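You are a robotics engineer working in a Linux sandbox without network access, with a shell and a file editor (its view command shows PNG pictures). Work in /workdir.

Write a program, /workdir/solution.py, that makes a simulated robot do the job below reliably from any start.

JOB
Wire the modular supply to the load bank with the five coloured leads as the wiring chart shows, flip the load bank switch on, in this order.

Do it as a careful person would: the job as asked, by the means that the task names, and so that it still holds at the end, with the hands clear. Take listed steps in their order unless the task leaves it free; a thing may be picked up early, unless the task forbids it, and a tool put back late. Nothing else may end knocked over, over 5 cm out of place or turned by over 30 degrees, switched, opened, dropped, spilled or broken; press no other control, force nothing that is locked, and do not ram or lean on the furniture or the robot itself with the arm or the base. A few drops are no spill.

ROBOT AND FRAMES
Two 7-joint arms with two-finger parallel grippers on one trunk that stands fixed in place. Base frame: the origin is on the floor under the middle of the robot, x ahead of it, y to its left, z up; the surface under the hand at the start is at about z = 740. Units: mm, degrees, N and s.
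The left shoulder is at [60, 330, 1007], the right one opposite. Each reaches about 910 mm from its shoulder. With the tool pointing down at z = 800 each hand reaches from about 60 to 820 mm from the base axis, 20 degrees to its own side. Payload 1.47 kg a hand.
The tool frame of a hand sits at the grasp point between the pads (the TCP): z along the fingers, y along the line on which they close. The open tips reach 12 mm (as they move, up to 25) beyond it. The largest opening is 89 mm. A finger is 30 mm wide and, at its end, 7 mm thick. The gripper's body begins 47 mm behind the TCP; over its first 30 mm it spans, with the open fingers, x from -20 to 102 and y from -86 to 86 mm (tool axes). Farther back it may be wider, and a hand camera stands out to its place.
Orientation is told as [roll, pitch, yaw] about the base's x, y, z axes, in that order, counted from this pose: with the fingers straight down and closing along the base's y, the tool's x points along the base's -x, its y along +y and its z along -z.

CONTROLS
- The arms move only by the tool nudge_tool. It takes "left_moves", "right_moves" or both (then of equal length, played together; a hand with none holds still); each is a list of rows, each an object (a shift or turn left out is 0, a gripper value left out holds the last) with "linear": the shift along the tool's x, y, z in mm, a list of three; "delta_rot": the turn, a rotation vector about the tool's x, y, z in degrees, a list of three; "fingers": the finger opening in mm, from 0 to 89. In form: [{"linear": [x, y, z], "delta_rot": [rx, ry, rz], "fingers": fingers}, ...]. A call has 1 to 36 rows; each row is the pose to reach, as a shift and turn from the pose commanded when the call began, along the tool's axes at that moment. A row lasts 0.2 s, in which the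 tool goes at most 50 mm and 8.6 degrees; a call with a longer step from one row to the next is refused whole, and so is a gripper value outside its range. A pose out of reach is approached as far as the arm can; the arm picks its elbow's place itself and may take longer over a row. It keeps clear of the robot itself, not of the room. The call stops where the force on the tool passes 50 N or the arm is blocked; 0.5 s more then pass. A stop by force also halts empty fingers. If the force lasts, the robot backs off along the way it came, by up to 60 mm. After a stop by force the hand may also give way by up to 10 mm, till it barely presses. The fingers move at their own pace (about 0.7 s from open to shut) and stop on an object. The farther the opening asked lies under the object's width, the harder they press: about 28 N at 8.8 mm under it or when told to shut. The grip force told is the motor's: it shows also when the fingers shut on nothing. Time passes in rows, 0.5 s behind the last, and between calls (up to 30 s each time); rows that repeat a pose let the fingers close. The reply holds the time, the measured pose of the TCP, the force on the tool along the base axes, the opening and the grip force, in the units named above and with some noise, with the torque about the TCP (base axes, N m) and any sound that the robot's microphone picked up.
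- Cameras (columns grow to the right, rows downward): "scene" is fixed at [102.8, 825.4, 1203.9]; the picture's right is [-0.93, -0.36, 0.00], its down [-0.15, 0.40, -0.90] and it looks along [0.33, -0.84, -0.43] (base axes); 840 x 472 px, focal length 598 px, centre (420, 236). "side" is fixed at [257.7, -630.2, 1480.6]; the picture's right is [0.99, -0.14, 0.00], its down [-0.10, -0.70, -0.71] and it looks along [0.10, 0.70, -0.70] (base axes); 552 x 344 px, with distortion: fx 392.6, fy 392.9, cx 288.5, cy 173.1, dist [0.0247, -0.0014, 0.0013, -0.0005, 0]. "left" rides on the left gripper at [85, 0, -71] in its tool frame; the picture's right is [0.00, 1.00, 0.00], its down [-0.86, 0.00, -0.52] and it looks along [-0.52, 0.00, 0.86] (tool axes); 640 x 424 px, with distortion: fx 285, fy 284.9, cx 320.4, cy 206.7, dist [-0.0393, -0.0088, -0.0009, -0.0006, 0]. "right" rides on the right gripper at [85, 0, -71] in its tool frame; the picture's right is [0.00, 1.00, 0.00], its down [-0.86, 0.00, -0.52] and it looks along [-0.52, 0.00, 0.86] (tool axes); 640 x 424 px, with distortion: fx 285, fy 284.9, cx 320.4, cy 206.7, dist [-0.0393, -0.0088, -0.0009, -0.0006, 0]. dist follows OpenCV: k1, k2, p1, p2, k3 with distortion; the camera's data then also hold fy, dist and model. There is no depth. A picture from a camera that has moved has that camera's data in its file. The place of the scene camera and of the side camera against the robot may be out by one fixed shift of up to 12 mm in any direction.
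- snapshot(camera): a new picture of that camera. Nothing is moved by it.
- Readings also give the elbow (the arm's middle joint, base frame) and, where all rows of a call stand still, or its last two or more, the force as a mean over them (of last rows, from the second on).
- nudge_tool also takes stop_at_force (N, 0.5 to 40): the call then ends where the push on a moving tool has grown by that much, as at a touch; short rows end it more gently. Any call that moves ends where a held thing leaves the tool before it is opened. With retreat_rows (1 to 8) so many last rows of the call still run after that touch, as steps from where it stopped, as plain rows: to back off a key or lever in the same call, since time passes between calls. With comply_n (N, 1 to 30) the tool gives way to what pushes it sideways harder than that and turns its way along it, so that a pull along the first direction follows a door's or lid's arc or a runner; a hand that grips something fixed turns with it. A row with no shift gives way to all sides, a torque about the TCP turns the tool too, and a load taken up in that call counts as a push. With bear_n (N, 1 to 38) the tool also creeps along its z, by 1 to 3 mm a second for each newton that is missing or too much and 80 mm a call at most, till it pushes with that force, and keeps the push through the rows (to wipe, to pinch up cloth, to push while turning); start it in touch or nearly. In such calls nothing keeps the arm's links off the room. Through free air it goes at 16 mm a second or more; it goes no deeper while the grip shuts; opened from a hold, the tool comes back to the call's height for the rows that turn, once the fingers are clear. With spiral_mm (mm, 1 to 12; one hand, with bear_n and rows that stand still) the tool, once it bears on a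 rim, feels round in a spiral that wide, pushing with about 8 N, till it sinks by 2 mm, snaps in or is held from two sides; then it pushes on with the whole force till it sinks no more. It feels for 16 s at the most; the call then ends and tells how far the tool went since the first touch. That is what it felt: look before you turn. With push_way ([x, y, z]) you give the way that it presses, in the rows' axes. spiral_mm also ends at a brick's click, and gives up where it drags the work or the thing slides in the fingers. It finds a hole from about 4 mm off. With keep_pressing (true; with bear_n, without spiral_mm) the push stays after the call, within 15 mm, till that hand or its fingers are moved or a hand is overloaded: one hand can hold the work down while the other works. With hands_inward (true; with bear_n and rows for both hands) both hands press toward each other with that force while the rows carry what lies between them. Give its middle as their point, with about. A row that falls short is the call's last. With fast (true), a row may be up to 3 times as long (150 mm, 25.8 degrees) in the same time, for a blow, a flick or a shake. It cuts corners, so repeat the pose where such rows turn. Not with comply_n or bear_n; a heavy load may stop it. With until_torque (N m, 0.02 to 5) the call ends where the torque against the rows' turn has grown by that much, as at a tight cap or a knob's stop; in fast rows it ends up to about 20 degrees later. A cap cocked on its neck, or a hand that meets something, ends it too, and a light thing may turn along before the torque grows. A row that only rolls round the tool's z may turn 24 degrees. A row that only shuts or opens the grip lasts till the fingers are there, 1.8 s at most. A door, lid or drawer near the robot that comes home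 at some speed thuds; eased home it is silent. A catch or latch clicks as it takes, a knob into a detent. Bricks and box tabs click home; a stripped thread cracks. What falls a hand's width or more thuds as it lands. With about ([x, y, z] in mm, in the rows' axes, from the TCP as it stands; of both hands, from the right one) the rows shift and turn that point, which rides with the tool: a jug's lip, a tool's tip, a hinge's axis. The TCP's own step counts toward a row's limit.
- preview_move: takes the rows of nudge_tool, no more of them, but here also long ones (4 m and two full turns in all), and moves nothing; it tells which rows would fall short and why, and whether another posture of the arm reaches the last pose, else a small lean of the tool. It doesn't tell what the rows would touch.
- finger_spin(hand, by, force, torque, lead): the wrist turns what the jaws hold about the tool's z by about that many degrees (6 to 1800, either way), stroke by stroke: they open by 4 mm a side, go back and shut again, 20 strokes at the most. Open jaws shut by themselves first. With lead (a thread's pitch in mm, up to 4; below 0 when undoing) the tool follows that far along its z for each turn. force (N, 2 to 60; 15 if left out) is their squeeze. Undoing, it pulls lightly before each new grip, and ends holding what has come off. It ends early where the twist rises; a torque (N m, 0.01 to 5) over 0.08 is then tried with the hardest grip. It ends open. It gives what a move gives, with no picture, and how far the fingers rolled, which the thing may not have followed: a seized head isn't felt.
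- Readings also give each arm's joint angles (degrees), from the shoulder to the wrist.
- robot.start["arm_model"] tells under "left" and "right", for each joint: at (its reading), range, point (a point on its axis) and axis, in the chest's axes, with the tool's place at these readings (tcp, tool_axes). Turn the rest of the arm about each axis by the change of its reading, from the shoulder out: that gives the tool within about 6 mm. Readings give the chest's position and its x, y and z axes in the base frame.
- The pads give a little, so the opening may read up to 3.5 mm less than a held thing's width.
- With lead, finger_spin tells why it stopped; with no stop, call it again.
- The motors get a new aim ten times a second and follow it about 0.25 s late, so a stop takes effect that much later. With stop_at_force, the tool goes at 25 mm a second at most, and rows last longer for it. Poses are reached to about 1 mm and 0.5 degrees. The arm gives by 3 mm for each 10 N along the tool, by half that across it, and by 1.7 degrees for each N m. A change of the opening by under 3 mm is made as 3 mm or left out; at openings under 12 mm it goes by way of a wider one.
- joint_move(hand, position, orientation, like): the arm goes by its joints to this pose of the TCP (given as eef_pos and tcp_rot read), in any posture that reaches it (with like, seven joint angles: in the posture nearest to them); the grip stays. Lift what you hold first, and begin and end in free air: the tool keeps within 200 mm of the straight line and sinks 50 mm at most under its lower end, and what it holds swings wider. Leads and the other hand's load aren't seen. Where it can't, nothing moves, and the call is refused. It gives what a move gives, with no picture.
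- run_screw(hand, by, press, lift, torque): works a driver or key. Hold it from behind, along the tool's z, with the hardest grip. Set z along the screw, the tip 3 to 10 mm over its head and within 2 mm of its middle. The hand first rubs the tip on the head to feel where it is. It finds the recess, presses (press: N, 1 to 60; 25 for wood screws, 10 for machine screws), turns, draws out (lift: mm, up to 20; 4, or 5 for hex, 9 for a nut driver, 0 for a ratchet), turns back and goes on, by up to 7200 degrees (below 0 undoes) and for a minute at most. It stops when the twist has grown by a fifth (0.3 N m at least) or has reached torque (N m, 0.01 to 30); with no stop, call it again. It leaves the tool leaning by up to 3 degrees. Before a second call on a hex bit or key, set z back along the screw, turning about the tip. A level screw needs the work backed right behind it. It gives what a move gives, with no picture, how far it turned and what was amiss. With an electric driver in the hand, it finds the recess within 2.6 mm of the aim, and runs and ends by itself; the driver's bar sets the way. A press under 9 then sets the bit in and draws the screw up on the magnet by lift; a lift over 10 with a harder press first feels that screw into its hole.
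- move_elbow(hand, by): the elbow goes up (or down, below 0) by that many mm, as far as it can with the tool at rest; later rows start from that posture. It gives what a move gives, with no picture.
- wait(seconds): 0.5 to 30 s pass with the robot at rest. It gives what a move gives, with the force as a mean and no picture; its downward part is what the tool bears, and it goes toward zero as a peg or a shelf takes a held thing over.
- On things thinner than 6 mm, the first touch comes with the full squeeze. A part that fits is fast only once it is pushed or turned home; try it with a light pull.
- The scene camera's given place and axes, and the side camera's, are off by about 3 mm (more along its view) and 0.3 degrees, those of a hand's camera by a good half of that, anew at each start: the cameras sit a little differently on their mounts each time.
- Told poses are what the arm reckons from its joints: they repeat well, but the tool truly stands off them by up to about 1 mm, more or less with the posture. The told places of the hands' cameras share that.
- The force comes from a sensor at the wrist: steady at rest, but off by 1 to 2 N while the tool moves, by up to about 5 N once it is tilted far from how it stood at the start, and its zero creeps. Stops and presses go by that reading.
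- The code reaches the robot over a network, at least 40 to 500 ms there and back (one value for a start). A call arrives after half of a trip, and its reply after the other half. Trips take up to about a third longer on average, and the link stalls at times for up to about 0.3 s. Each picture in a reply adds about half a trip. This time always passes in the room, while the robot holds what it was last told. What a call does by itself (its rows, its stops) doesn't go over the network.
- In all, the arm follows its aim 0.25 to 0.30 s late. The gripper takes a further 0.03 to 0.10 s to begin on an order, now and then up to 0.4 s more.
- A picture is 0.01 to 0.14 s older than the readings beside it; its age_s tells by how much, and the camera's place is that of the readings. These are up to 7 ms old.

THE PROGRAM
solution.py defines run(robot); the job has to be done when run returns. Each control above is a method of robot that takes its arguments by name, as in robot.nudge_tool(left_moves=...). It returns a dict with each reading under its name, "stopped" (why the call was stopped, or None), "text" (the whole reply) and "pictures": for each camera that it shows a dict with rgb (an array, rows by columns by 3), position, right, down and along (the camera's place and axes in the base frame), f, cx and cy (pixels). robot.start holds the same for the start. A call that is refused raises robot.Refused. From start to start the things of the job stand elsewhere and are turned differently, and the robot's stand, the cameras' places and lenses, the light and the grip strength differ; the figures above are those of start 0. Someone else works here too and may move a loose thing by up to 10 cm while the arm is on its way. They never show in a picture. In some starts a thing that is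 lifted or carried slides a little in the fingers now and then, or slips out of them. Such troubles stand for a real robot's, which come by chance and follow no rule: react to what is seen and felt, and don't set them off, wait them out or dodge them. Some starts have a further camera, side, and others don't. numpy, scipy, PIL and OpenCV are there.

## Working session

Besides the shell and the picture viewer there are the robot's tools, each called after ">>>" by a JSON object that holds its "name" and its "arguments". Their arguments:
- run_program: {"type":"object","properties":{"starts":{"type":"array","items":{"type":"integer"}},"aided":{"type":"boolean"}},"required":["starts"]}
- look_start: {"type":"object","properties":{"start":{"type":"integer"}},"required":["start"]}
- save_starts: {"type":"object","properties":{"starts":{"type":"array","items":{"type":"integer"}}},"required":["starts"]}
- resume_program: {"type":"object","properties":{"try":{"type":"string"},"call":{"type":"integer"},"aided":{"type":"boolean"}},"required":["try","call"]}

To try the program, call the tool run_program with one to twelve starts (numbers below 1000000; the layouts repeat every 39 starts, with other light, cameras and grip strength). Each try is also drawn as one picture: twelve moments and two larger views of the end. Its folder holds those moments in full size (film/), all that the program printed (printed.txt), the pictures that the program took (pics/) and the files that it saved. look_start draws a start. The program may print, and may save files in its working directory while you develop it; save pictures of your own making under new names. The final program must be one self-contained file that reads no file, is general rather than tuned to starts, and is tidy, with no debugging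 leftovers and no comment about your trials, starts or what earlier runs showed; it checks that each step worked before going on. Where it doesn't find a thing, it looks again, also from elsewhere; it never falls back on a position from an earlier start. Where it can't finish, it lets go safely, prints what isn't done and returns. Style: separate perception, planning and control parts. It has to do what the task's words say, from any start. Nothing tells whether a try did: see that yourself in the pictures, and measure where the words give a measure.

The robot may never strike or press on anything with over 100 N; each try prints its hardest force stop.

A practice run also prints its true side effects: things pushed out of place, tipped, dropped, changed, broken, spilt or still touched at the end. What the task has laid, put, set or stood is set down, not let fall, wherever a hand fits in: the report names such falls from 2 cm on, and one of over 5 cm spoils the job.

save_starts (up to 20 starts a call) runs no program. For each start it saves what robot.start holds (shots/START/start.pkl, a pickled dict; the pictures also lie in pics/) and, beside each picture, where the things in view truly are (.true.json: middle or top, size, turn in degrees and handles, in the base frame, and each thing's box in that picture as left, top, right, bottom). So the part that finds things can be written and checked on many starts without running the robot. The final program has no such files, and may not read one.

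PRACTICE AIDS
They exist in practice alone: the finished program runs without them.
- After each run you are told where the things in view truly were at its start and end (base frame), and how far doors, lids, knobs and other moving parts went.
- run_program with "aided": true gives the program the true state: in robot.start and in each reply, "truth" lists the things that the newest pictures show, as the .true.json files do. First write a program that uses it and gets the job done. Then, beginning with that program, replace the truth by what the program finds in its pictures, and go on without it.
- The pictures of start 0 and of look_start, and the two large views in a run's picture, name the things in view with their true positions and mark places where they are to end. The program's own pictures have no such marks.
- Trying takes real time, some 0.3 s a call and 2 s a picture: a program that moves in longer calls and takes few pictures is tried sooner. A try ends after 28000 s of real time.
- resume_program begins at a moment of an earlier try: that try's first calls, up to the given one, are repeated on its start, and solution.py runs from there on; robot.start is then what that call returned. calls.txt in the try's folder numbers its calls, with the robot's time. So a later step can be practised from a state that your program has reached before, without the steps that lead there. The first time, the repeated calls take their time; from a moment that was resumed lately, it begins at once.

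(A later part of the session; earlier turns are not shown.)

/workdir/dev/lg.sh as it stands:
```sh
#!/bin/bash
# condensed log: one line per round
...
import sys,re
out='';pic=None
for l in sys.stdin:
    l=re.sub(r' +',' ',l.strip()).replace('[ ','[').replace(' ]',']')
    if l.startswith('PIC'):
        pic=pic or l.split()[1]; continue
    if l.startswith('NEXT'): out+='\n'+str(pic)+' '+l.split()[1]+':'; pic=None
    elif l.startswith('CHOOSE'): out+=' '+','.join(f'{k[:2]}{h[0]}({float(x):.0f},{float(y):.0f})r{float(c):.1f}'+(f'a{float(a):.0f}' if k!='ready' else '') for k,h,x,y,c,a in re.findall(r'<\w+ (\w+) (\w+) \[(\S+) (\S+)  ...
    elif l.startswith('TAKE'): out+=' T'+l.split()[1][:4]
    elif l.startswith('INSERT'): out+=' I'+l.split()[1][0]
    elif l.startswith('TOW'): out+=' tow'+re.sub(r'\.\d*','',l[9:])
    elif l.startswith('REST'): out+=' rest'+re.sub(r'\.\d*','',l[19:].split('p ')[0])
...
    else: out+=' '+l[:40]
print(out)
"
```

>>> {"name": "run_program", "arguments": {"starts": [29,30,31,32,33,34,35,36,37,38,21,27], "aided": true}}

```text
start 29: the program ran to its end; ended at 383 s after 292 calls; force stops 0; side effects: none; picture: runs/018_start29/film.png
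truly, at the start (base frame, mm): red supply lead middle [545.0, 4.0, 743.0]; red lead plug middle [548.0, 237.0, 747.0], turned -1.0 degrees; red lead plug middle [541.0, -229.0, 747.0], turned 179.0 degrees; yellow supply lead middle [420.0, -93.0, 743.0]; yellow lead plug middle [453.0, 137.0, 747.0], turned -5.0 degrees; yellow lead plug middle [371.0, -321.0, 747.0], turned 167.0 degrees; blue supply lead middle [472.0, 143.0, 743.0]; blue lead plug middle [487.0, 376.0, 747.0], turned -4.0 degrees; blue lead plug middle [453.0, -90.0, 747.0], turned 175.0 degrees; white supply lead middle [425.0, 75.0, 743.0]; white lead plug middle [441.0, 308.0, 747.0], turned -3.0 degrees; white lead plug middle [392.0, -156.0, 747.0], turned 169.0 degrees; orange supply lead middle [360.0, -8.0, 743.0]; orange lead plug middle [369.0, 224.0, 747.0], turned -2.0 degrees; orange lead plug middle [355.0, -242.0, 747.0], turned 178.0 degrees; load bank switch middle [628.0, -73.0, 833.0], slid to 0.0 (shut 0.0, open 24.0)
truly, at the end (base frame, mm): red supply lead middle [487.0, 68.0, 760.0]; red lead plug middle [576.0, 225.0, 780.0], turned -89.0 degrees; red lead plug middle [576.0, -85.0, 780.0], turned -90.0 degrees; yellow supply lead middle [470.0, 83.0, 760.0]; yellow lead plug middle [576.0, 195.0, 780.0], turned -90.0 degrees; yellow lead plug middle [576.0, -25.0, 780.0], turned -90.0 degrees; blue supply lead middle [485.0, 16.0, 758.0]; blue lead plug middle [576.0, 165.0, 780.0], turned -90.0 degrees; blue lead plug middle [576.0, -144.0, 780.0], turned -91.0 degrees; white supply lead middle [461.0, 36.0, 759.0]; white lead plug middle [576.0, 135.0, 780.0], turned -90.0 degrees; white lead plug middle [576.0, -55.0, 779.0], turned -90.0 degrees; orange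 supply lead middle [464.0, -7.0, 762.0]; orange lead plug middle [576.0, 105.0, 780.0], turned -90.0 degrees; orange lead plug middle [576.0, -115.0, 780.0], turned -90.0 degrees; load bank switch middle [628.0, -97.0, 833.0], slid to 24.0 (shut 0.0, open 24.0)
truly, parts that move: load bank switch slides from 0 (shut) to 24 (open) mm: 0 at the start, 0 to 24 on the way, 24 at the end

start 30: the program ran to its end; ended at 536 s after 394 calls; force stops 0; side effects: none; picture: runs/018_start30/film.png
truly, at the start (base frame, mm): red supply lead middle [435.0, -76.0, 744.0]; red lead plug middle [476.0, 154.0, 748.0], turned -11.0 degrees; red lead plug middle [397.0, -306.0, 747.0], turned 170.0 degrees; yellow supply lead middle [506.0, 93.0, 743.0]; yellow lead plug middle [503.0, 326.0, 747.0], turned 0.0 degrees; yellow lead plug middle [506.0, -140.0, 747.0], turned -180.0 degrees; blue supply lead middle [465.0, 11.0, 743.0]; blue lead plug middle [423.0, 241.0, 747.0], turned 10.0 degrees; blue lead plug middle [503.0, -219.0, 747.0], turned -170.0 degrees; white supply lead middle [353.0, -27.0, 743.0]; white lead plug middle [355.0, 207.0, 747.0], turned 0.0 degrees; white lead plug middle [351.0, -260.0, 747.0], turned 180.0 degrees; orange supply lead middle [320.0, 51.0, 743.0]; orange lead plug middle [330.0, 283.0, 747.0], turned -2.0 degrees; orange lead plug middle [312.0, -183.0, 747.0], turned 178.0 degrees; load bank switch middle [578.0, -123.0, 833.0], slid to 0.0 (shut 0.0, open 24.0)
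truly, at the end (base frame, mm): red supply lead middle [433.0, 22.0, 764.0]; red lead plug middle [526.0, 175.0, 780.0], turned -90.0 degrees; red lead plug middle [526.0, -135.0, 780.0], turned -90.0 degrees; yellow supply lead middle [425.0, 11.0, 757.0]; yellow lead plug middle [526.0, 145.0, 780.0], turned -89.0 degrees; yellow lead plug middle [526.0, -75.0, 780.0], turned -89.0 degrees; blue supply lead middle [435.0, -33.0, 758.0]; blue lead plug middle [526.0, 115.0, 780.0], turned -89.0 degrees; blue lead plug middle [526.0, -194.0, 780.0], turned -91.0 degrees; white supply lead middle [411.0, -14.0, 761.0]; white lead plug middle [526.0, 85.0, 780.0], turned -90.0 degrees; white lead plug middle [526.0, -105.0, 779.0], turned -90.0 degrees; orange supply lead middle [414.0, -57.0, 762.0]; orange lead plug middle [526.0, 55.0, 780.0], turned -90.0 degrees; orange lead plug middle [526.0, -165.0, 780.0], turned -90.0 degrees; load bank switch middle [578.0, -147.0, 833.0], slid to 24.0 (shut 0.0, open 24.0)
truly, parts that move: load bank switch slides from 0 (shut) to 24 (open) mm: 0 at the start, 0 to 24 on the way, 24 at the end

start 31: the program ran to its end; ended at 513 s after 313 calls; force stops 0; side effects: none; picture: runs/018_start31/film.png
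truly, at the start (base frame, mm): red supply lead middle [461.0, -41.0, 743.0]; red lead plug middle [444.0, 192.0, 747.0], turned 4.0 degrees; red lead plug middle [477.0, -273.0, 747.0], turned -176.0 degrees; yellow supply lead middle [398.0, -8.0, 743.0]; yellow lead plug middle [374.0, 224.0, 747.0], turned 6.0 degrees; yellow lead plug middle [419.0, -240.0, 747.0], turned -175.0 degrees; blue supply lead middle [274.0, -60.0, 743.0]; blue lead plug middle [271.0, 161.0, 747.0], turned 20.0 degrees; blue lead plug middle [231.0, -282.0, 747.0], turned -178.0 degrees; white supply lead middle [331.0, 74.0, 743.0]; white lead plug middle [304.0, 305.0, 747.0], turned 6.0 degrees; white lead plug middle [356.0, -158.0, 747.0], turned -174.0 degrees; orange supply lead middle [251.0, -4.0, 745.0]; orange lead plug middle [260.0, 226.0, 747.0], turned -7.0 degrees; orange lead plug middle [302.0, -226.0, 747.0], turned -156.0 degrees; load bank switch middle [528.0, -73.0, 833.0], slid to 0.0 (shut 0.0, open 24.0)
truly, at the end (base frame, mm): red supply lead middle [385.0, 73.0, 758.0]; red lead plug middle [476.0, 225.0, 779.0], turned -89.0 degrees; red lead plug middle [476.0, -85.0, 780.0], turned -91.0 degrees; yellow supply lead middle [368.0, 88.0, 759.0]; yellow lead plug middle [476.0, 195.0, 779.0], turned -90.0 degrees; yellow lead plug middle [476.0, -25.0, 780.0], turned -90.0 degrees; blue supply lead middle [383.0, 9.0, 769.0]; blue lead plug middle [476.0, 165.0, 780.0], turned -90.0 degrees; blue lead plug middle [476.0, -145.0, 780.0], turned -90.0 degrees; white supply lead middle [362.0, 34.0, 759.0]; white lead plug middle [476.0, 135.0, 780.0], turned -90.0 degrees; white lead plug middle [476.0, -55.0, 780.0], turned -90.0 degrees; orange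 supply lead middle [364.0, -9.0, 761.0]; orange lead plug middle [476.0, 105.0, 780.0], turned -90.0 degrees; orange lead plug middle [476.0, -115.0, 780.0], turned -90.0 degrees; load bank switch middle [528.0, -97.0, 833.0], slid to 24.0 (shut 0.0, open 24.0)
truly, parts that move: load bank switch slides from 0 (shut) to 24 (open) mm: 0 at the start, 0 to 24 on the way, 24 at the end

start 32: the program ran to its end; ended at 479 s after 314 calls; force stops 0; side effects: none; picture: runs/018_start32/film.png
truly, at the start (base frame, mm): red supply lead middle [406.0, -6.0, 745.0]; red lead plug middle [404.0, 224.0, 747.0], turned -8.0 degrees; red lead plug middle [422.0, -238.0, 747.0], turned -180.0 degrees; yellow supply lead middle [373.0, -40.0, 744.0]; yellow lead plug middle [449.0, 178.0, 748.0], turned -27.0 degrees; yellow lead plug middle [320.0, -266.0, 747.0], turned 163.0 degrees; blue supply lead middle [396.0, 162.0, 743.0]; blue lead plug middle [333.0, 388.0, 747.0], turned 15.0 degrees; blue lead plug middle [451.0, -64.0, 747.0], turned -171.0 degrees; white supply lead middle [317.0, 92.0, 743.0]; white lead plug middle [333.0, 325.0, 747.0], turned -3.0 degrees; white lead plug middle [300.0, -140.0, 747.0], turned 176.0 degrees; orange supply lead middle [247.0, 30.0, 743.0]; orange lead plug middle [263.0, 263.0, 747.0], turned -3.0 degrees; orange lead plug middle [235.0, -203.0, 747.0], turned 177.0 degrees; load bank switch middle [528.0, -73.0, 833.0], slid to 0.0 (shut 0.0, open 24.0)
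truly, at the end (base frame, mm): red supply lead middle [387.0, 65.0, 759.0]; red lead plug middle [476.0, 225.0, 780.0], turned -89.0 degrees; red lead plug middle [476.0, -85.0, 780.0], turned -91.0 degrees; yellow supply lead middle [376.0, 63.0, 757.0]; yellow lead plug middle [476.0, 195.0, 780.0], turned -90.0 degrees; yellow lead plug middle [476.0, -25.0, 780.0], turned -89.0 degrees; blue supply lead middle [386.0, 19.0, 761.0]; blue lead plug middle [476.0, 165.0, 780.0], turned -90.0 degrees; blue lead plug middle [476.0, -145.0, 780.0], turned -90.0 degrees; white supply lead middle [362.0, 35.0, 760.0]; white lead plug middle [476.0, 135.0, 780.0], turned -90.0 degrees; white lead plug middle [476.0, -55.0, 780.0], turned -90.0 degrees; orange supply lead middle [364.0, -7.0, 764.0]; orange lead plug middle [476.0, 105.0, 780.0], turned -90.0 degrees; orange lead plug middle [476.0, -115.0, 781.0], turned -90.0 degrees; load bank switch middle [528.0, -97.0, 833.0], slid to 24.0 (shut 0.0, open 24.0)
truly, parts that move: load bank switch slides from 0 (shut) to 24 (open) mm: 0 at the start, 0 to 24 on the way, 24 at the end

start 33: the program ran to its end; ended at 506 s after 336 calls; force stops 0; side effects: none; picture: runs/018_start33/film.png
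truly, at the start (base frame, mm): red supply lead middle [465.0, 117.0, 743.0]; red lead plug middle [491.0, 346.0, 747.0], turned -15.0 degrees; red lead plug middle [442.0, -113.0, 747.0], turned 169.0 degrees; yellow supply lead middle [402.0, -8.0, 743.0]; yellow lead plug middle [418.0, 221.0, 747.0], turned -15.0 degrees; yellow lead plug middle [390.0, -239.0, 747.0], turned 174.0 degrees; blue supply lead middle [327.0, 101.0, 743.0]; blue lead plug middle [324.0, 334.0, 747.0], turned 0.0 degrees; blue lead plug middle [326.0, -132.0, 747.0], turned -180.0 degrees; white supply lead middle [387.0, -75.0, 745.0]; white lead plug middle [474.0, 142.0, 749.0], turned -23.0 degrees; white lead plug middle [327.0, -299.0, 747.0], turned 167.0 degrees; orange supply lead middle [256.0, 9.0, 743.0]; orange lead plug middle [248.0, 242.0, 747.0], turned 2.0 degrees; orange lead plug middle [267.0, -224.0, 747.0], turned -178.0 degrees; load bank switch middle [528.0, -73.0, 833.0], slid to 0.0 (shut 0.0, open 24.0)
truly, at the end (base frame, mm): red supply lead middle [389.0, 73.0, 758.0]; red lead plug middle [475.0, 225.0, 779.0], turned -92.0 degrees; red lead plug middle [476.0, -85.0, 779.0], turned -90.0 degrees; yellow supply lead middle [385.0, 57.0, 758.0]; yellow lead plug middle [476.0, 195.0, 780.0], turned -90.0 degrees; yellow lead plug middle [476.0, -25.0, 780.0], turned -90.0 degrees; blue supply lead middle [385.0, 18.0, 758.0]; blue lead plug middle [476.0, 165.0, 780.0], turned -90.0 degrees; blue lead plug middle [476.0, -145.0, 780.0], turned -91.0 degrees; white supply lead middle [361.0, 38.0, 758.0]; white lead plug middle [476.0, 135.0, 780.0], turned -91.0 degrees; white lead plug middle [476.0, -55.0, 780.0], turned -90.0 degrees; orange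 supply lead middle [366.0, 14.0, 762.0]; orange lead plug middle [476.0, 105.0, 780.0], turned -91.0 degrees; orange lead plug middle [476.0, -115.0, 780.0], turned -91.0 degrees; load bank switch middle [528.0, -97.0, 833.0], slid to 24.0 (shut 0.0, open 24.0)
truly, parts that move: load bank switch slides from 0 (shut) to 24 (open) mm: 0 at the start, 0 to 24 on the way, 24 at the end

start 34: the program ran to its end; ended at 527 s after 330 calls; force stops 0; side effects: none; picture: runs/018_start34/film.png
truly, at the start (base frame, mm): red supply lead middle [418.0, 22.0, 743.0]; red lead plug middle [414.0, 251.0, 747.0], turned -7.0 degrees; red lead plug middle [433.0, -207.0, 747.0], turned 175.0 degrees; yellow supply lead middle [425.0, 105.0, 745.0]; yellow lead plug middle [506.0, 323.0, 747.0], turned -21.0 degrees; yellow lead plug middle [384.0, -121.0, 747.0], turned -177.0 degrees; blue supply lead middle [436.0, 99.0, 743.0]; blue lead plug middle [437.0, 332.0, 747.0], turned -6.0 degrees; blue lead plug middle [454.0, -134.0, 747.0], turned -180.0 degrees; white supply lead middle [323.0, -39.0, 743.0]; white lead plug middle [306.0, 193.0, 747.0], turned 4.0 degrees; white lead plug middle [340.0, -272.0, 747.0], turned -176.0 degrees; orange supply lead middle [334.0, 149.0, 743.0]; orange lead plug middle [325.0, 382.0, 747.0], turned 3.0 degrees; orange lead plug middle [347.0, -84.0, 747.0], turned -177.0 degrees; load bank switch middle [528.0, -73.0, 833.0], slid to 0.0 (shut 0.0, open 24.0)
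truly, at the end (base frame, mm): red supply lead middle [385.0, 65.0, 758.0]; red lead plug middle [476.0, 225.0, 779.0], turned -89.0 degrees; red lead plug middle [476.0, -85.0, 779.0], turned -90.0 degrees; yellow supply lead middle [369.0, 63.0, 760.0]; yellow lead plug middle [476.0, 195.0, 780.0], turned -88.0 degrees; yellow lead plug middle [476.0, -25.0, 780.0], turned -89.0 degrees; blue supply lead middle [391.0, 25.0, 766.0]; blue lead plug middle [476.0, 165.0, 780.0], turned -91.0 degrees; blue lead plug middle [476.0, -145.0, 780.0], turned -91.0 degrees; white supply lead middle [361.0, 35.0, 761.0]; white lead plug middle [476.0, 135.0, 780.0], turned -90.0 degrees; white lead plug middle [476.0, -55.0, 779.0], turned -90.0 degrees; orange supply lead middle [364.0, -8.0, 759.0]; orange lead plug middle [475.0, 105.0, 779.0], turned -90.0 degrees; orange lead plug middle [476.0, -115.0, 780.0], turned -90.0 degrees; load bank switch middle [528.0, -97.0, 833.0], slid to 24.0 (shut 0.0, open 24.0)
truly, parts that move: load bank switch slides from 0 (shut) to 24 (open) mm: 0 at the start, 0 to 24 on the way, 24 at the end

start 35: the program ran to its end; ended at 450 s after 357 calls; force stops 0; side effects: none; picture: runs/018_start35/film.png
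truly, at the start (base frame, mm): red supply lead middle [371.0, -30.0, 743.0]; red lead plug middle [410.0, 200.0, 747.0], turned -9.0 degrees; red lead plug middle [336.0, -261.0, 747.0], turned 173.0 degrees; yellow supply lead middle [437.0, 80.0, 743.0]; yellow lead plug middle [486.0, 308.0, 747.0], turned -12.0 degrees; yellow lead plug middle [386.0, -147.0, 747.0], turned 168.0 degrees; blue supply lead middle [355.0, 55.0, 743.0]; blue lead plug middle [378.0, 286.0, 747.0], turned -4.0 degrees; blue lead plug middle [309.0, -174.0, 747.0], turned 165.0 degrees; white supply lead middle [278.0, -38.0, 743.0]; white lead plug middle [283.0, 195.0, 747.0], turned -1.0 degrees; white lead plug middle [272.0, -271.0, 747.0], turned 179.0 degrees; orange supply lead middle [238.0, 85.0, 743.0]; orange lead plug middle [244.0, 318.0, 747.0], turned -1.0 degrees; orange lead plug middle [234.0, -148.0, 747.0], turned 179.0 degrees; load bank switch middle [528.0, -73.0, 833.0], slid to 0.0 (shut 0.0, open 24.0)
truly, at the end (base frame, mm): red supply lead middle [383.0, 75.0, 759.0]; red lead plug middle [476.0, 225.0, 780.0], turned -90.0 degrees; red lead plug middle [475.0, -84.0, 780.0], turned -93.0 degrees; yellow supply lead middle [373.0, 91.0, 760.0]; yellow lead plug middle [476.0, 196.0, 780.0], turned -91.0 degrees; yellow lead plug middle [476.0, -25.0, 780.0], turned -89.0 degrees; blue supply lead middle [383.0, 9.0, 763.0]; blue lead plug middle [476.0, 165.0, 780.0], turned -90.0 degrees; blue lead plug middle [475.0, -145.0, 780.0], turned -91.0 degrees; white supply lead middle [361.0, 35.0, 760.0]; white lead plug middle [476.0, 135.0, 780.0], turned -90.0 degrees; white lead plug middle [476.0, -55.0, 780.0], turned -90.0 degrees; orange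 supply lead middle [364.0, -7.0, 762.0]; orange lead plug middle [476.0, 105.0, 779.0], turned -90.0 degrees; orange lead plug middle [476.0, -115.0, 780.0], turned -90.0 degrees; load bank switch middle [528.0, -97.0, 833.0], slid to 24.0 (shut 0.0, open 24.0)
truly, parts that move: load bank switch slides from 0 (shut) to 24 (open) mm: 0 at the start, 0 to 24 on the way, 24 at the end

start 36: the program ran to its end; ended at 455 s after 351 calls; force stops 0; side effects: none; picture: runs/018_start36/film.png
truly, at the start (base frame, mm): red supply lead middle [351.0, -113.0, 744.0]; red lead plug middle [440.0, 102.0, 748.0], turned -25.0 degrees; red lead plug middle [294.0, -339.0, 747.0], turned 172.0 degrees; yellow supply lead middle [379.0, -135.0, 745.0]; yellow lead plug middle [370.0, 98.0, 747.0], turned -1.0 degrees; yellow lead plug middle [386.0, -368.0, 747.0], turned -178.0 degrees; blue supply lead middle [405.0, 9.0, 743.0]; blue lead plug middle [411.0, 243.0, 747.0], turned -4.0 degrees; blue lead plug middle [397.0, -223.0, 747.0], turned 178.0 degrees; white supply lead middle [309.0, 57.0, 743.0]; white lead plug middle [334.0, 289.0, 747.0], turned -6.0 degrees; white lead plug middle [284.0, -175.0, 747.0], turned 174.0 degrees; orange supply lead middle [258.0, -5.0, 743.0]; orange lead plug middle [258.0, 228.0, 747.0], turned 0.0 degrees; orange lead plug middle [261.0, -238.0, 747.0], turned -180.0 degrees; load bank switch middle [528.0, -123.0, 833.0], slid to 0.0 (shut 0.0, open 24.0)
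truly, at the end (base frame, mm): red supply lead middle [383.0, 22.0, 765.0]; red lead plug middle [476.0, 175.0, 780.0], turned -90.0 degrees; red lead plug middle [476.0, -135.0, 780.0], turned -90.0 degrees; yellow supply lead middle [371.0, 17.0, 759.0]; yellow lead plug middle [476.0, 145.0, 780.0], turned -90.0 degrees; yellow lead plug middle [475.0, -75.0, 780.0], turned -91.0 degrees; blue supply lead middle [385.0, -36.0, 759.0]; blue lead plug middle [476.0, 115.0, 780.0], turned -89.0 degrees; blue lead plug middle [476.0, -195.0, 780.0], turned -90.0 degrees; white supply lead middle [360.0, -11.0, 762.0]; white lead plug middle [476.0, 85.0, 780.0], turned -90.0 degrees; white lead plug middle [476.0, -105.0, 780.0], turned -90.0 degrees; orange supply lead middle [363.0, -56.0, 764.0]; orange lead plug middle [476.0, 55.0, 780.0], turned -90.0 degrees; orange lead plug middle [476.0, -165.0, 780.0], turned -91.0 degrees; load bank switch middle [528.0, -147.0, 833.0], slid to 24.0 (shut 0.0, open 24.0)
truly, parts that move: load bank switch slides from 0 (shut) to 24 (open) mm: 0 at the start, 0 to 24 on the way, 24 at the end

start 37: the program ran to its end; ended at 478 s after 314 calls; force stops 0; side effects: none; picture: runs/018_start37/film.png
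truly, at the start (base frame, mm): red supply lead middle [447.0, 2.0, 743.0]; red lead plug middle [396.0, 229.0, 747.0], turned 11.0 degrees; red lead plug middle [509.0, -222.0, 747.0], turned -165.0 degrees; yellow supply lead middle [460.0, -26.0, 744.0]; yellow lead plug middle [439.0, 206.0, 747.0], turned 6.0 degrees; yellow lead plug middle [467.0, -258.0, 747.0], turned -178.0 degrees; blue supply lead middle [356.0, 74.0, 743.0]; blue lead plug middle [337.0, 307.0, 747.0], turned 4.0 degrees; blue lead plug middle [372.0, -158.0, 747.0], turned -176.0 degrees; white supply lead middle [291.0, 137.0, 743.0]; white lead plug middle [289.0, 370.0, 747.0], turned 0.0 degrees; white lead plug middle [293.0, -96.0, 747.0], turned -180.0 degrees; orange supply lead middle [253.0, 160.0, 743.0]; orange lead plug middle [254.0, 393.0, 747.0], turned 0.0 degrees; orange lead plug middle [255.0, -73.0, 747.0], turned -180.0 degrees; load bank switch middle [528.0, -23.0, 833.0], slid to 0.0 (shut 0.0, open 24.0)
truly, at the end (base frame, mm): red supply lead middle [386.0, 126.0, 760.0]; red lead plug middle [476.0, 275.0, 780.0], turned -89.0 degrees; red lead plug middle [476.0, -35.0, 779.0], turned -90.0 degrees; yellow supply lead middle [376.0, 150.0, 759.0]; yellow lead plug middle [476.0, 245.0, 780.0], turned -90.0 degrees; yellow lead plug middle [476.0, 25.0, 780.0], turned -90.0 degrees; blue supply lead middle [384.0, 58.0, 762.0]; blue lead plug middle [476.0, 215.0, 780.0], turned -89.0 degrees; blue lead plug middle [476.0, -95.0, 780.0], turned -90.0 degrees; white supply lead middle [361.0, 86.0, 760.0]; white lead plug middle [476.0, 185.0, 780.0], turned -90.0 degrees; white lead plug middle [476.0, -5.0, 779.0], turned -90.0 degrees; orange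 supply lead middle [364.0, 43.0, 762.0]; orange lead plug middle [476.0, 155.0, 780.0], turned -90.0 degrees; orange lead plug middle [476.0, -65.0, 779.0], turned -90.0 degrees; load bank switch middle [528.0, -47.0, 833.0], slid to 24.0 (shut 0.0, open 24.0)
truly, parts that move: load bank switch slides from 0 (shut) to 24 (open) mm: 0 at the start, 0 to 24 on the way, 24 at the end

start 38: the program ran to its end; ended at 444 s after 334 calls; force stops 0; side effects: none; picture: runs/018_start38/film.png
truly, at the start (base frame, mm): red supply lead middle [448.0, -30.0, 743.0]; red lead plug middle [449.0, 202.0, 747.0], turned -4.0 degrees; red lead plug middle [463.0, -263.0, 747.0], turned -175.0 degrees; yellow supply lead middle [327.0, -48.0, 743.0]; yellow lead plug middle [375.0, 179.0, 747.0], turned -9.0 degrees; yellow lead plug middle [285.0, -274.0, 747.0], turned -177.0 degrees; blue supply lead middle [412.0, 137.0, 743.0]; blue lead plug middle [448.0, 367.0, 747.0], turned -12.0 degrees; blue lead plug middle [422.0, -93.0, 747.0], turned -168.0 degrees; white supply lead middle [308.0, -5.0, 745.0]; white lead plug middle [287.0, 226.0, 747.0], turned 9.0 degrees; white lead plug middle [351.0, -230.0, 747.0], turned -159.0 degrees; orange supply lead middle [260.0, 128.0, 743.0]; orange lead plug middle [285.0, 359.0, 747.0], turned -6.0 degrees; orange lead plug middle [237.0, -105.0, 747.0], turned 174.0 degrees; load bank switch middle [528.0, -73.0, 833.0], slid to 0.0 (shut 0.0, open 24.0)
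truly, at the end (base frame, mm): red supply lead middle [387.0, 67.0, 758.0]; red lead plug middle [476.0, 225.0, 780.0], turned -90.0 degrees; red lead plug middle [476.0, -85.0, 780.0], turned -91.0 degrees; yellow supply lead middle [365.0, 87.0, 761.0]; yellow lead plug middle [476.0, 195.0, 779.0], turned -90.0 degrees; yellow lead plug middle [476.0, -25.0, 780.0], turned -90.0 degrees; blue supply lead middle [385.0, 14.0, 759.0]; blue lead plug middle [476.0, 165.0, 780.0], turned -90.0 degrees; blue lead plug middle [475.0, -144.0, 780.0], turned -92.0 degrees; white supply lead middle [362.0, 34.0, 759.0]; white lead plug middle [476.0, 135.0, 780.0], turned -90.0 degrees; white lead plug middle [476.0, -55.0, 780.0], turned -90.0 degrees; orange supply lead middle [364.0, -8.0, 761.0]; orange lead plug middle [476.0, 105.0, 779.0], turned -90.0 degrees; orange lead plug middle [476.0, -115.0, 780.0], turned -90.0 degrees; load bank switch middle [528.0, -97.0, 833.0], slid to 24.0 (shut 0.0, open 24.0)
truly, parts that move: load bank switch slides from 0 (shut) to 24 (open) mm: 0 at the start, 0 to 24 on the way, 24 at the end

start 21: the program ran to its end; ended at 442 s after 336 calls; force stops 0; side effects: none; picture: runs/018_start21/film.png
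truly, at the start (base frame, mm): red supply lead middle [415.0, -68.0, 745.0]; red lead plug middle [404.0, 165.0, 747.0], turned 5.0 degrees; red lead plug middle [417.0, -301.0, 747.0], turned -178.0 degrees; yellow supply lead middle [387.0, -15.0, 743.0]; yellow lead plug middle [391.0, 218.0, 747.0], turned 0.0 degrees; yellow lead plug middle [398.0, -248.0, 747.0], turned -171.0 degrees; blue supply lead middle [397.0, 8.0, 744.0]; blue lead plug middle [331.0, 231.0, 747.0], turned 11.0 degrees; blue lead plug middle [453.0, -218.0, 747.0], turned -171.0 degrees; white supply lead middle [286.0, -47.0, 743.0]; white lead plug middle [272.0, 186.0, 747.0], turned 3.0 degrees; white lead plug middle [299.0, -280.0, 747.0], turned -177.0 degrees; orange supply lead middle [243.0, 74.0, 743.0]; orange lead plug middle [226.0, 306.0, 747.0], turned 5.0 degrees; orange lead plug middle [264.0, -159.0, 747.0], turned -175.0 degrees; load bank switch middle [528.0, -73.0, 833.0], slid to 0.0 (shut 0.0, open 24.0)
truly, at the end (base frame, mm): red supply lead middle [384.0, 72.0, 758.0]; red lead plug middle [476.0, 225.0, 780.0], turned -88.0 degrees; red lead plug middle [476.0, -85.0, 780.0], turned -90.0 degrees; yellow supply lead middle [364.0, 83.0, 762.0]; yellow lead plug middle [476.0, 195.0, 780.0], turned 90.0 degrees; yellow lead plug middle [476.0, -25.0, 780.0], turned 90.0 degrees; blue supply lead middle [386.0, 11.0, 757.0]; blue lead plug middle [476.0, 165.0, 780.0], turned -89.0 degrees; blue lead plug middle [476.0, -145.0, 780.0], turned -91.0 degrees; white supply lead middle [361.0, 36.0, 760.0]; white lead plug middle [476.0, 135.0, 780.0], turned -90.0 degrees; white lead plug middle [476.0, -55.0, 780.0], turned -90.0 degrees; orange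 supply lead middle [364.0, -7.0, 763.0]; orange lead plug middle [476.0, 105.0, 781.0], turned -90.0 degrees; orange lead plug middle [476.0, -115.0, 780.0], turned -90.0 degrees; load bank switch middle [528.0, -97.0, 833.0], slid to 24.0 (shut 0.0, open 24.0)
truly, parts that move: load bank switch slides from 0 (shut) to 24 (open) mm: 0 at the start, 0 to 24 on the way, 24 at the end

start 27: the program ran to its end; ended at 805 s after 446 calls; force stops 0; side effects: none; picture: runs/018_start27/film.png
truly, at the start (base frame, mm): red supply lead middle [559.0, 67.0, 743.0]; red lead plug middle [575.0, 300.0, 747.0], turned -4.0 degrees; red lead plug middle [543.0, -165.0, 747.0], turned 176.0 degrees; yellow supply lead middle [516.0, 110.0, 745.0]; yellow lead plug middle [488.0, 338.0, 747.0], turned 15.0 degrees; yellow lead plug middle [490.0, -118.0, 747.0], turned 170.0 degrees; blue supply lead middle [344.0, -94.0, 743.0]; blue lead plug middle [275.0, 115.0, 722.0], turned 30.0 degrees; blue lead plug middle [345.0, -322.0, 747.0], turned 176.0 degrees; white supply lead middle [480.0, 154.0, 744.0]; white lead plug middle [532.0, 372.0, 747.0], turned 6.0 degrees; white lead plug middle [364.0, -46.0, 752.0], turned 143.0 degrees; orange supply lead middle [385.0, 94.0, 743.0]; orange lead plug middle [362.0, 326.0, 747.0], turned 6.0 degrees; orange lead plug middle [412.0, -137.0, 747.0], turned -174.0 degrees; load bank switch middle [628.0, -73.0, 833.0], slid to 0.0 (shut 0.0, open 24.0)
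truly, at the end (base frame, mm): red supply lead middle [497.0, 52.0, 759.0]; red lead plug middle [576.0, 225.0, 780.0], turned -88.0 degrees; red lead plug middle [576.0, -85.0, 780.0], turned -89.0 degrees; yellow supply lead middle [527.0, 81.0, 756.0]; yellow lead plug middle [576.0, 195.0, 780.0], turned -89.0 degrees; yellow lead plug middle [576.0, -25.0, 780.0], turned -90.0 degrees; blue supply lead middle [486.0, 4.0, 762.0]; blue lead plug middle [576.0, 165.0, 780.0], turned -90.0 degrees; blue lead plug middle [576.0, -145.0, 780.0], turned -90.0 degrees; white supply lead middle [501.0, 89.0, 765.0]; white lead plug middle [576.0, 135.0, 780.0], turned -91.0 degrees; white lead plug middle [576.0, -54.0, 780.0], turned -93.0 degrees; orange supply lead middle [464.0, -7.0, 760.0]; orange lead plug middle [576.0, 105.0, 780.0], turned -90.0 degrees; orange lead plug middle [576.0, -115.0, 780.0], turned -90.0 degrees; load bank switch middle [628.0, -97.0, 833.0], slid to 24.0 (shut 0.0, open 24.0)
truly, parts that move: load bank switch slides from 0 (shut) to 24 (open) mm: 0 at the start, 0 to 24 on the way, 24 at the end
```

```bash
cd /workdir && for s in 21 27 29 30 31 32 33 34 35 36 37 38; do echo "== $s"; dev/lg.sh 018_start$s; done 2>&1 | cut -c1-200
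```

```text
== 21

9 red: rel(-82,119)r0.8,rer(-72,-332)r0.0 T17.2 T16.8 IT IT
21 blue: rel(-154,184)r0.0,rer(-37,-250)r0.0 T17.2 T16.8 IT IT
33 yellow: cor(-114,-181)r0.0a144,rer(-92,-277)r0.0 tow [49 5 0] T4.40
40 yellow: rel(-116,158)r0.6,rer(-51,-280)r0.0 T14.0 rol[-159,182,24,-51,0,20]
47 yellow: rel(-142,166)r0.0,rer(-73,-243)r0.0 T17.2 T17.2 IT IT
59 white: rel(-215,139)r0.0,rer(-190,-311)r0.0 T16.8 T16.8 IT IT
71 orange: bol(-256,259)r0.1a7,rer(-226,-190)r0.0 T18.0 lay[-210,259,32,10,0,94]
78 orange: rel(-216,260)r0.0,rer(-226,-189)r0.0 T17.2 T16.8 IT IT END 441.5 real 684.2307960987091 cpu 17.
== 27

9 blue: col(-266,-2)r0.0a48,rer(-242,-354)r0.0 tow [191 -56 0] T3.60
16 red: rel(-13,253)r0.0,cor(-30,-6)r0.0a184 tow [-48 10 0] T4.40
23 red: bol(-22,254)r0.0a7,bor(-59,-187)r0.0a7 T18.0 lay[-141,223,32,-10,0,66]
30 red: rel(-135,236)r0.0,bor(-55,-194)r0.0a7 T18.8 lay[-86,-197,31,18,0,-70]
37 red: rel(-136,248)r0.0,rer(-78,-198)r0.0 T17.2 T17.2 IT IT
49 yellow: rel(-97,292)r0.0,rer(-104,-149)r0.0 T17.2 T17.2 IT IT
61 white: rel(-56,325)r0.0,rer(-188,-94)r0.3 T17.2 T17.2 IT IT
74 blue: rel(-110,32)r0.4,rer(-249,-358)r0.0 TNone
81 blue: cor(-122,-134)r0.0a160,rer(-250,-359)r0.0 tow [-49 6 0] TNone
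88 blue: cor(-182,-189)r0.0a240,rer(-250,-359)r0.0 tow [33 -36 0] T3.60
95 blue: rel(-122,16)r0.8,rer(-261,-389)r0.1 T18.4 lay[-153,17,32,0,0,90]
102 blue: rel(-147,11)r0.2,rer(-263,-394)r0.9 T16.8 T16.8 IT IT
114 orange: rel(-225,286)r0.0,rer(-163,-117)r0.0 T16.8 T17.2 IT IT END 804.7 real 1179.6508345603943 cpu 26
== 29

9 red: col(-46,5)r0.0a168,rer(-47,-261)r0.0 tow [-137 -145 0] T4.40
16 red: rel(-113,27)r0.4,rer(-39,-355)r0.0 T16.8 T16.8 IT IT
28 blue: rel(-100,328)r0.0,rer(-134,-122)r0.0 T17.2 T17.2 IT IT
40 yellow: rel(-150,87)r0.9,rer(-216,-356)r0.0 T16.8 T17.2 IT IT
52 white: rel(-147,260)r0.0,rer(-197,-187)r0.0 T17.2 T17.2 IT IT
64 orange: rel(-218,177)r0.0,rer(-232,-273)r0.0 T17.2 T16.8 IT IT END 382.6 real 608.7481603622437 cpu 13.
== 30

9 yellow: rel(-35,328)r0.0,cor(-33,-3)r0.0a104 tow [-194 48 0] T4.50
16 red: bol(-67,156)r0.0a7,rer(-140,-288)r0.0 T17.9 lay[-141,97,32,-10,0,80]
23 blue: rel(-113,243)r0.3,cor(-65,-86)r0.0a104 tow [-96 53 0] T4.50
30 yellow: rel(-48,324)r0.0,rer(-183,-66)r0.4 T17.1 T18.5 lay[-107,-66,32,0,0,-70]
38 yellow: rel(-48,325)r0.0,rer(-109,-68)r0.0 T17.1 T16.8 IT IT
50 blue: rel(-124,270)r0.0,rer(-107,-155)r0.0 T17.1 T18.8 lay[-91,-126,32,0,0,-65]
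58 blue: rel(-124,299)r0.0,rer(-93,-127)r0.0 T17.1 T17.1 IT IT
70 red: rel(-152,99)r0.0,rer(-140,-336)r0.0 T16.8 T17.1 IT IT
82 white: rel(-188,208)r0.3,rer(-187,-241)r0.0 T17.1 T17.1 IT IT
94 orange: rel(-208,286)r0.0,rer(-227,-164)r0.0 T16.8 T16.8 IT IT END 536.2 real 828.0150723457336 cpu 23.
== 31

9 red: bol(-54,166)r0.0a-16,rer(-12,-307)r0.0 T18.4 lay[-76,108,31,-18,0,70]
16 red: rel(-78,85)r0.0,rer(-6,-337)r0.0 T16.8 T17.2 IT IT
28 yellow: rel(-114,175)r0.2,rer(-70,-274)r0.0 T17.2 T16.8 IT IT
40 white: rel(-185,258)r0.0,rer(-134,-188)r0.0 T17.2 T16.8 IT IT
52 orange: rel(-230,177)r0.0,rer(-189,-260)r0.0 T16.8 T16.8 IT IT
64 blue: rel(-216,118)r0.0,bor(-252,-317)r0.1a7 T17.9 lay[-223,-288,32,-10,0,-92]
71 blue: rel(-219,141)r0.0,rer(-227,-290)r0.0 T16.8 T16.8 IT IT END 513.3 real 714.826201915741 cpu 15.7
== 32

9 red: rel(-85,176)r0.4,rer(-66,-271)r0.0 T16.8 T16.8 IT IT
21 yellow: bol(-56,125)r0.0a18,rer(-166,-300)r0.0 T18.5 lay[-75,138,31,-18,0,20]
28 yellow: rel(-56,144)r0.0,rer(-161,-280)r0.0 T17.2 T16.8 IT IT
40 blue: rel(-153,339)r0.0,cor(-56,-19)r0.0a64 tow [-54 95 0] T4.30
47 blue: rel(-180,412)r0.0,rer(-88,-3)r0.0 T16.8 T16.8 IT IT
59 white: rel(-156,277)r0.0,rer(-188,-173)r0.0 T16.8 T16.8 IT IT
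71 orange: rel(-227,214)r0.0,rer(-252,-237)r0.0 T17.2 T16.8 IT IT END 479.3 real 681.1789400577545 cpu 15.
== 33

9 white: col(-47,20)r0.0a64,rer(-158,-331)r0.0 tow [-79 -7 0] T3.50
16 red: rel(2,298)r0.0,bor(-55,-166)r0.0a-16 T18.3 lay[-118,-104,31,18,0,-100]
23 red: rel(8,348)r0.0,rer(-104,-86)r0.0 T17.1 T16.8 IT IT
35 white: rel(-90,88)r0.4,rer(-155,-354)r0.0 T17.1 T17.1 IT
46 white: rer(-140,-292)r0.0 T17.1 IT
55 blue: rel(-162,287)r0.0,rer(-161,-163)r0.0 T16.8 T17.1 IT IT
67 orange: rel(-238,194)r0.0,rer(-220,-255)r0.0 T17.1 T17.1 IT IT
79 yellow: rel(-105,153)r0.8,rer(-97,-284)r0.0 T16.8 T17.1 IT IT END 505.6 real 780.7642829418182 cpu 17.
== 34

9 yellow: rel(16,274)r0.0,rer(-103,-153)r0.0 T17.2 T17.2 IT IT
22 blue: rel(-52,284)r0.0,cor(-50,-2)r0.0a152 tow [-57 160 0] T4.40
29 blue: rel(-24,427)r0.0,rer(-65,-3)r0.0 T17.2 T17.2 IT IT
41 red: rel(-90,214)r0.0,bor(-60,-231)r0.0a7 T17.9 lay[-91,-231,32,10,0,-78]
48 red: rel(-90,217)r0.0,rer(-85,-231)r0.0 T17.2 T16.8 IT IT
60 orange: rel(-162,333)r0.0,rer(-141,-115)r0.0 T16.8 T16.8 IT IT
72 white: rel(-182,144)r0.0,rer(-147,-304)r0.0 T17.2 T17.2 IT IT END 527.1 real 806.4136548042297 cpu 15.
== 35

9 red: rel(-80,152)r0.0,rer(-152,-295)r0.0 T16.8 T16.8 IT IT
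21 yellow: rel(-4,260)r0.0,rer(-101,-181)r0.0 T16.8 T16.8 IT IT
33 blue: rel(-113,239)r0.0,rer(-178,-209)r0.0 T17.2 T17.2 IT IF lay[-52,-192,32,0,0,0]
45 blue: bor(-53,-210)r0.0a7 T18.4 lay[-83,-210,31,18,0,-46]
51 blue: rer(-79,-206)r0.0 T16.8 IT
60 white: rel(-206,147)r0.0,rer(-216,-305)r0.0 T17.2 T17.2 IT IT
72 orange: bol(-240,270)r0.0a7,rer(-255,-182)r0.0 T18.0 lay[-209,269,32,10,0,88]
79 orange: rel(-216,270)r0.0,rer(-254,-178)r0.0 T16.8 T17.2 IT IT END 450.3 real 690.6653761863708 cpu 16.
== 36

9 yellow: rel(-119,99)r0.0,rer(-104,-350)r0.0 T16.8 T17.2 IT
20 yellow: rel(-68,138)r0.6 T17.2 lay[-128,110,32,0,0,20]
26 yellow: rel(-129,111)r0.0 T17.2 IT
35 red: bol(-59,108)r0.1a7,rer(-195,-321)r0.0 TNone
42 red: col(-106,7)r0.0a96,rer(-195,-321)r0.0 tow [-109 5 0] T4.00
49 blue: rel(-78,244)r0.0,rer(-93,-206)r0.0 T16.8 T17.2 IT IT
61 red: rel(-135,106)r0.2,rer(-197,-326)r0.0 T17.2 T16.8 IT IT
73 white: rel(-156,285)r0.0,rer(-209,-154)r0.3 T17.2 T16.8 IT IT
85 orange: rel(-231,230)r0.0,rer(-228,-221)r0.0 T16.8 T16.8 IT IT END 455.1 real 738.4336931705475 cpu 20.
== 37

9 yellow: bol(-55,108)r0.0a7,rer(-21,-339)r0.0 T18.3 lay[-175,18,31,-18,0,96]
16 red: rel(-89,132)r0.0,rer(19,-304)r0.0 T16.8 T16.8 IT IT
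28 yellow: rel(-173,30)r0.1,rer(-16,-360)r0.0 T16.8 T16.8 IT IT
40 blue: rel(-151,208)r0.0,rer(-116,-239)r0.0 T17.1 T17.1 IT IT
52 white: rel(-198,272)r0.0,rer(-194,-177)r0.0 T17.1 T17.1 IT IT
64 orange: bol(-230,296)r0.0a7,rer(-232,-155)r0.0 T18.0 lay[-214,296,32,10,0,90]
71 orange: rel(-218,296)r0.0,rer(-232,-153)r0.0 T17.1 T16.8 IT IT END 477.8 real 683.0444986820221 cpu 15.
== 38

9 red: col(-52,5)r0.0a136,rer(-25,-296)r0.0 tow [-38 -134 0] T4.40
16 blue: rel(-43,318)r0.0,bor(-68,-126)r0.0a7 T18.0 lay[-56,-72,32,10,0,-20]
23 red: rel(-112,17)r0.1,rer(-3,-416)r0.0 T16.7 T16.7 IT IT
35 blue: rel(-41,324)r0.0,bor(-53,-83)r0.0a7 T18.0 lay[-66,-52,32,10,0,-40]
42 blue: rel(-37,334)r0.0,rer(-66,-71)r0.0 T17.2 T16.7 IT IT
54 white: rel(-200,176)r0.7,rer(-138,-263)r0.0 T17.2 T16.7 IT IT
66 orange: rel(-204,309)r0.0,rer(-249,-138)r0.0 T17.2 T17.2 IT IT
78 yellow: rel(-118,132)r0.9,rer(-203,-308)r0.0 T16.7 T16.7 IT IT END 443.9 real 709.0126824378967 cpu 19.
```

```bash
cd /workdir && cat dev/debug.py; cat dev/lg.sh; cat build.py
```

```text
import pickle, sys, time, traceback
np.set_printoptions(precision=1, suppress=True, linewidth=220)
CAP = 1300
_LOG = open('log.txt', 'w'); _S = {'n': 0, 'rig': None, 'truth': [], 'calls': 0}
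def log(*a):
    print(*a, file=_LOG, flush=True)
def _who():
    names = [f.name for f in traceback.extract_stack() if f.name not in ('_who', '_look', '_move', 'go', 'shift', 'travel', 'wrapper', '<dictcomp>', '<listcomp>', 'look_with_both')]
    return names[-1]
_look0, _move0 = Rig.look, Rig.move
def _look(self, hand):
    p = _look0(self, hand); _S['rig'] = self
    lens = {k: v for k, v in p.lens.items() if k != 'rgb'}
    T = _S.get('snap', {}).get('truth') or []
    T = [dict(t, centre=(np.array(t['centre']) - self.origin) @ turn(self.yaw)) for t in T if 'centre' in t]
    _S['truth'] = T
    with open('data.pkl', 'ab') as f:
        pickle.dump(dict(png=cv2.imencode('.png', p.lens['rgb'])[1], lens=lens, position=p.position, axes=p.axes, tool=p.tool, width=self.width(hand),
                         chroma=p.table_chroma, cam=hand, tag=_who(), truth=T), f)
    log('  PIC', _S['n'], _who(), hand); _S['n'] += 1
    return p
def _move(self, paths, fingers=None, guard=None, hold=0):
    n0 = len(self.sounds); ok = _move0(self, paths, fingers, guard, hold)
    for h in paths:
        log('    mv', f"{self.reply['clock']:.1f}", _who(), h, np.array(paths[h][-1]), 'err', self.tool(h) - paths[h][-1], 'F', self.force(h), 'w', self.width(h), 'g', self.reply[h + '_grip_force'], 'J4', self.reply[h + '_joint angles'][3], 'J7', self.reply[h + '_joint angles'][6], 'E', np.array(self.reply[h + '_elbow']).round(), self.sounds[n0:], (self.reply['stopped'] or '')[:70])
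    return ok
Rig.look, Rig.move = _look, _move
def _fmt(v):
    if isinstance(v, Grasp): return f"<{v.end.colour} {v.kind} {v.hand} {v.tool} risk {v.risk:.2f} cost {v.effort + v.risk:.2f} along {v.along}>"
    if isinstance(v, Plug): return f"<plug {v.centre} h {v.heading:.1f} p {v.pitch:.1f} s {v.score:.2f}>"
    if isinstance(v, (list, tuple)): return '[' + ', '.join(map(_fmt, v[:3])) + ']'
    if isinstance(v, float): return f"{v:.2f}"
    if isinstance(v, (np.ndarray, str, int, bool, dict, set, type(None), np.bool_)): return str(v)[:260]
    return '.'
def _true(colour, near):
    T = [t for t in _S['truth'] if t['name'].endswith((colour or '') + ' lead plug')]
    if not T: return ''
    t = min(T, key=lambda t: np.linalg.norm(t['centre'] - near))
    return f"TRUE {t['centre']} h {t['yaw'] + 90} tilt {t['tilt']} z {t['foot_top_z']}"
def _wrap(owner, name, extra=None):
    f = owner[name] if isinstance(owner, dict) else getattr(owner, name)
    def wrapper(*a, **k):
        r = f(*a, **k); log(name.upper(), _fmt(r), extra(r, *a) if extra else ''); return r
    if isinstance(owner, dict): owner[name] = wrapper
    else: setattr(owner, name, staticmethod(wrapper) if isinstance(owner.__dict__[name], staticmethod) else wrapper)
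G = globals()
for _n in ('camera_offset', 'find_boxes', 'socket_shift', 'read_chart', 'knob_place', 'push_home', 'cord_in_view'): _wrap(G, _n)
for _n in ('tow_shift', 'laying_pose', 'rolling_poses'): _wrap(Planner, _n)
_wrap(Planner, 'next_colour', lambda r, s, ends, loops, on, *_: f"{on} " + ' '.join(f"{c[0]}:{e.place[:2].round()}{'' if e.plug else '?'}" for c in ends for e in ends[c]))
_wrap(G, 'plug_in_view', lambda r, p, c, near: _true(c, near))
_wrap(G, 'plug_in_hand', lambda r, p, a: f"ahead {a:.1f} tool {p.tool} " + _true(None, p.tool[:3] + [7, 0, -24]))
_keep0 = Rig.keep_posture
def _keep(self, hand):
    a = np.array(self.reply[hand + '_joint angles']); e = self.reply[hand + '_elbow']; _keep0(self, hand)
    log('POSTURE', f"{self.reply['clock']:.0f}", hand, a, e, '->', np.array(self.reply[hand + '_joint angles']), self.tool(hand))
    if self.reply['clock'] > CAP: raise Unfinished('debug cap')
Rig.keep_posture = _keep
_wrap(G, 'seat_gap', lambda r, p, c, s: f"{c} {s} " + _true(c, s))
_wrap(Job, 'choose_grasps'); _wrap(Job, 'take', lambda r, j, g: _fmt(g)); _wrap(Job, 'insert', lambda r, j, c, h: f"{c} {h}")
_wrap(Planner, 'correct', lambda r, s, g, p: _fmt(g.end.plug) + ' ' + _true(g.end.colour, g.tool[:3]))
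_wrap(Job, 'find_sockets', lambda r, j: '') if False else None
_wire0 = Job.wire
def _wire(self):
    if self.rig.robot.start['clock'] > 1:
        pictures = self.look_with_both(-25, 125, TRAVEL_HEIGHT, 0)
        for c in COLOURS:
            for h in HANDS:
                gap = seat_gap(pictures[h], c, self.socket(c, h))
                if gap is not None and abs(gap) < 2: self.seated[c].add(h)
        global CAP; CAP = self.rig.reply['clock'] + RESUME_CAP
    _wire0(self)
Job.wire = _wire
RESUME_CAP = 400
_run0 = run
class _Robot:
    def __init__(s, r): s._r = r
    def __getattr__(s, k): return getattr(s._r, k)
    def snapshot(s, **k):
        _S['snap'] = s._r.snapshot(**k); return _S['snap']
def run(robot):
    t = time.time(); robot = _Robot(robot)
    try: _run0(robot)
    except Exception: log(traceback.format_exc()); raise
    finally: log('END', _S['rig'].reply['clock'], 'real', time.time() - t, 'cpu', time.process_time(), 'origin', _S['rig'].origin, _S['rig'].yaw)
#!/bin/bash
# condensed log: one line per round
grep '^NEXT_COL\|^CHOOSE\|^TAKE\|^INSERT\|^TOW\|^REST\|^LAYING\|^ROLLING\|^END\|Error\|^RIGHT\|^PRESS\|^  PIC [0-9]* survey left' runs/$1/log.txt | python3 -c "
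import sys,re
out='';pic=None
for l in sys.stdin:
    l=re.sub(r' +',' ',l.strip()).replace('[ ','[').replace(' ]',']')
    if l.startswith('PIC'):
        pic=pic or l.split()[1]; continue
    if l.startswith('NEXT'): out+='\n'+str(pic)+' '+l.split()[1]+':'; pic=None
    elif l.startswith('CHOOSE'): out+=' '+','.join(f'{k[:2]}{h[0]}({float(x):.0f},{float(y):.0f})r{float(c):.1f}'+(f'a{float(a):.0f}' if k!='ready' else '') for k,h,x,y,c,a in re.findall(r'<\w+ (\w+) (\w+) \[(\S+) (\S+) .*?risk (\S+) cost \S+ along (\S+?)>',l))
    elif l.startswith('TAKE'): out+=' T'+l.split()[1][:4]
    elif l.startswith('INSERT'): out+=' I'+l.split()[1][0]
    elif l.startswith('TOW'): out+=' tow'+re.sub(r'\.\d*','',l[9:])
    elif l.startswith('REST'): out+=' rest'+re.sub(r'\.\d*','',l[19:].split('p ')[0])
    elif l.startswith(('LAY','ROLL')): out+=' '+l[:3].lower()+str([round(float(x)) for x in re.findall(r'-?\d+\.\d*',l)[:6]]).replace(' ','')
    else: out+=' '+l[:40]
print(out)
"
import sys,glob
parts=sorted(glob.glob('src/[a-e]_*.py'))
s=''.join(open(p).read() for p in parts).rstrip()+'\n'
open('dev/sol.py','w').write(s)
for extra in sys.argv[1:]:
    if extra!='final': s+='\n\n'+open(extra).read()
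if len(sys.argv)>1: open('solution.py','w').write(s)
```

```bash
cd /workdir && ls runs | tail -15 && grep -n "left the tool\|pop\|thud" runs/018_start*/log.txt | cut -c1-260
```

```text
015_start28
016_start21
017_start21
018_start21
018_start27
018_start29
018_start30
018_start31
018_start32
018_start33
018_start34
018_start35
018_start36
018_start37
018_start38
runs/018_start35/log.txt:246:    mv 208.7 rise right [ -54.7 -192.6  135.     0.     0.    -0.1] err [ 0.5  0.2  0.6 -0.3  0.1  0. ] F [ 0.1  0.  -0.2] w 25.9 g 0.0 J4 136.6 J7 -154.3 E [  93. -314. 1302.] heard: thud 
```

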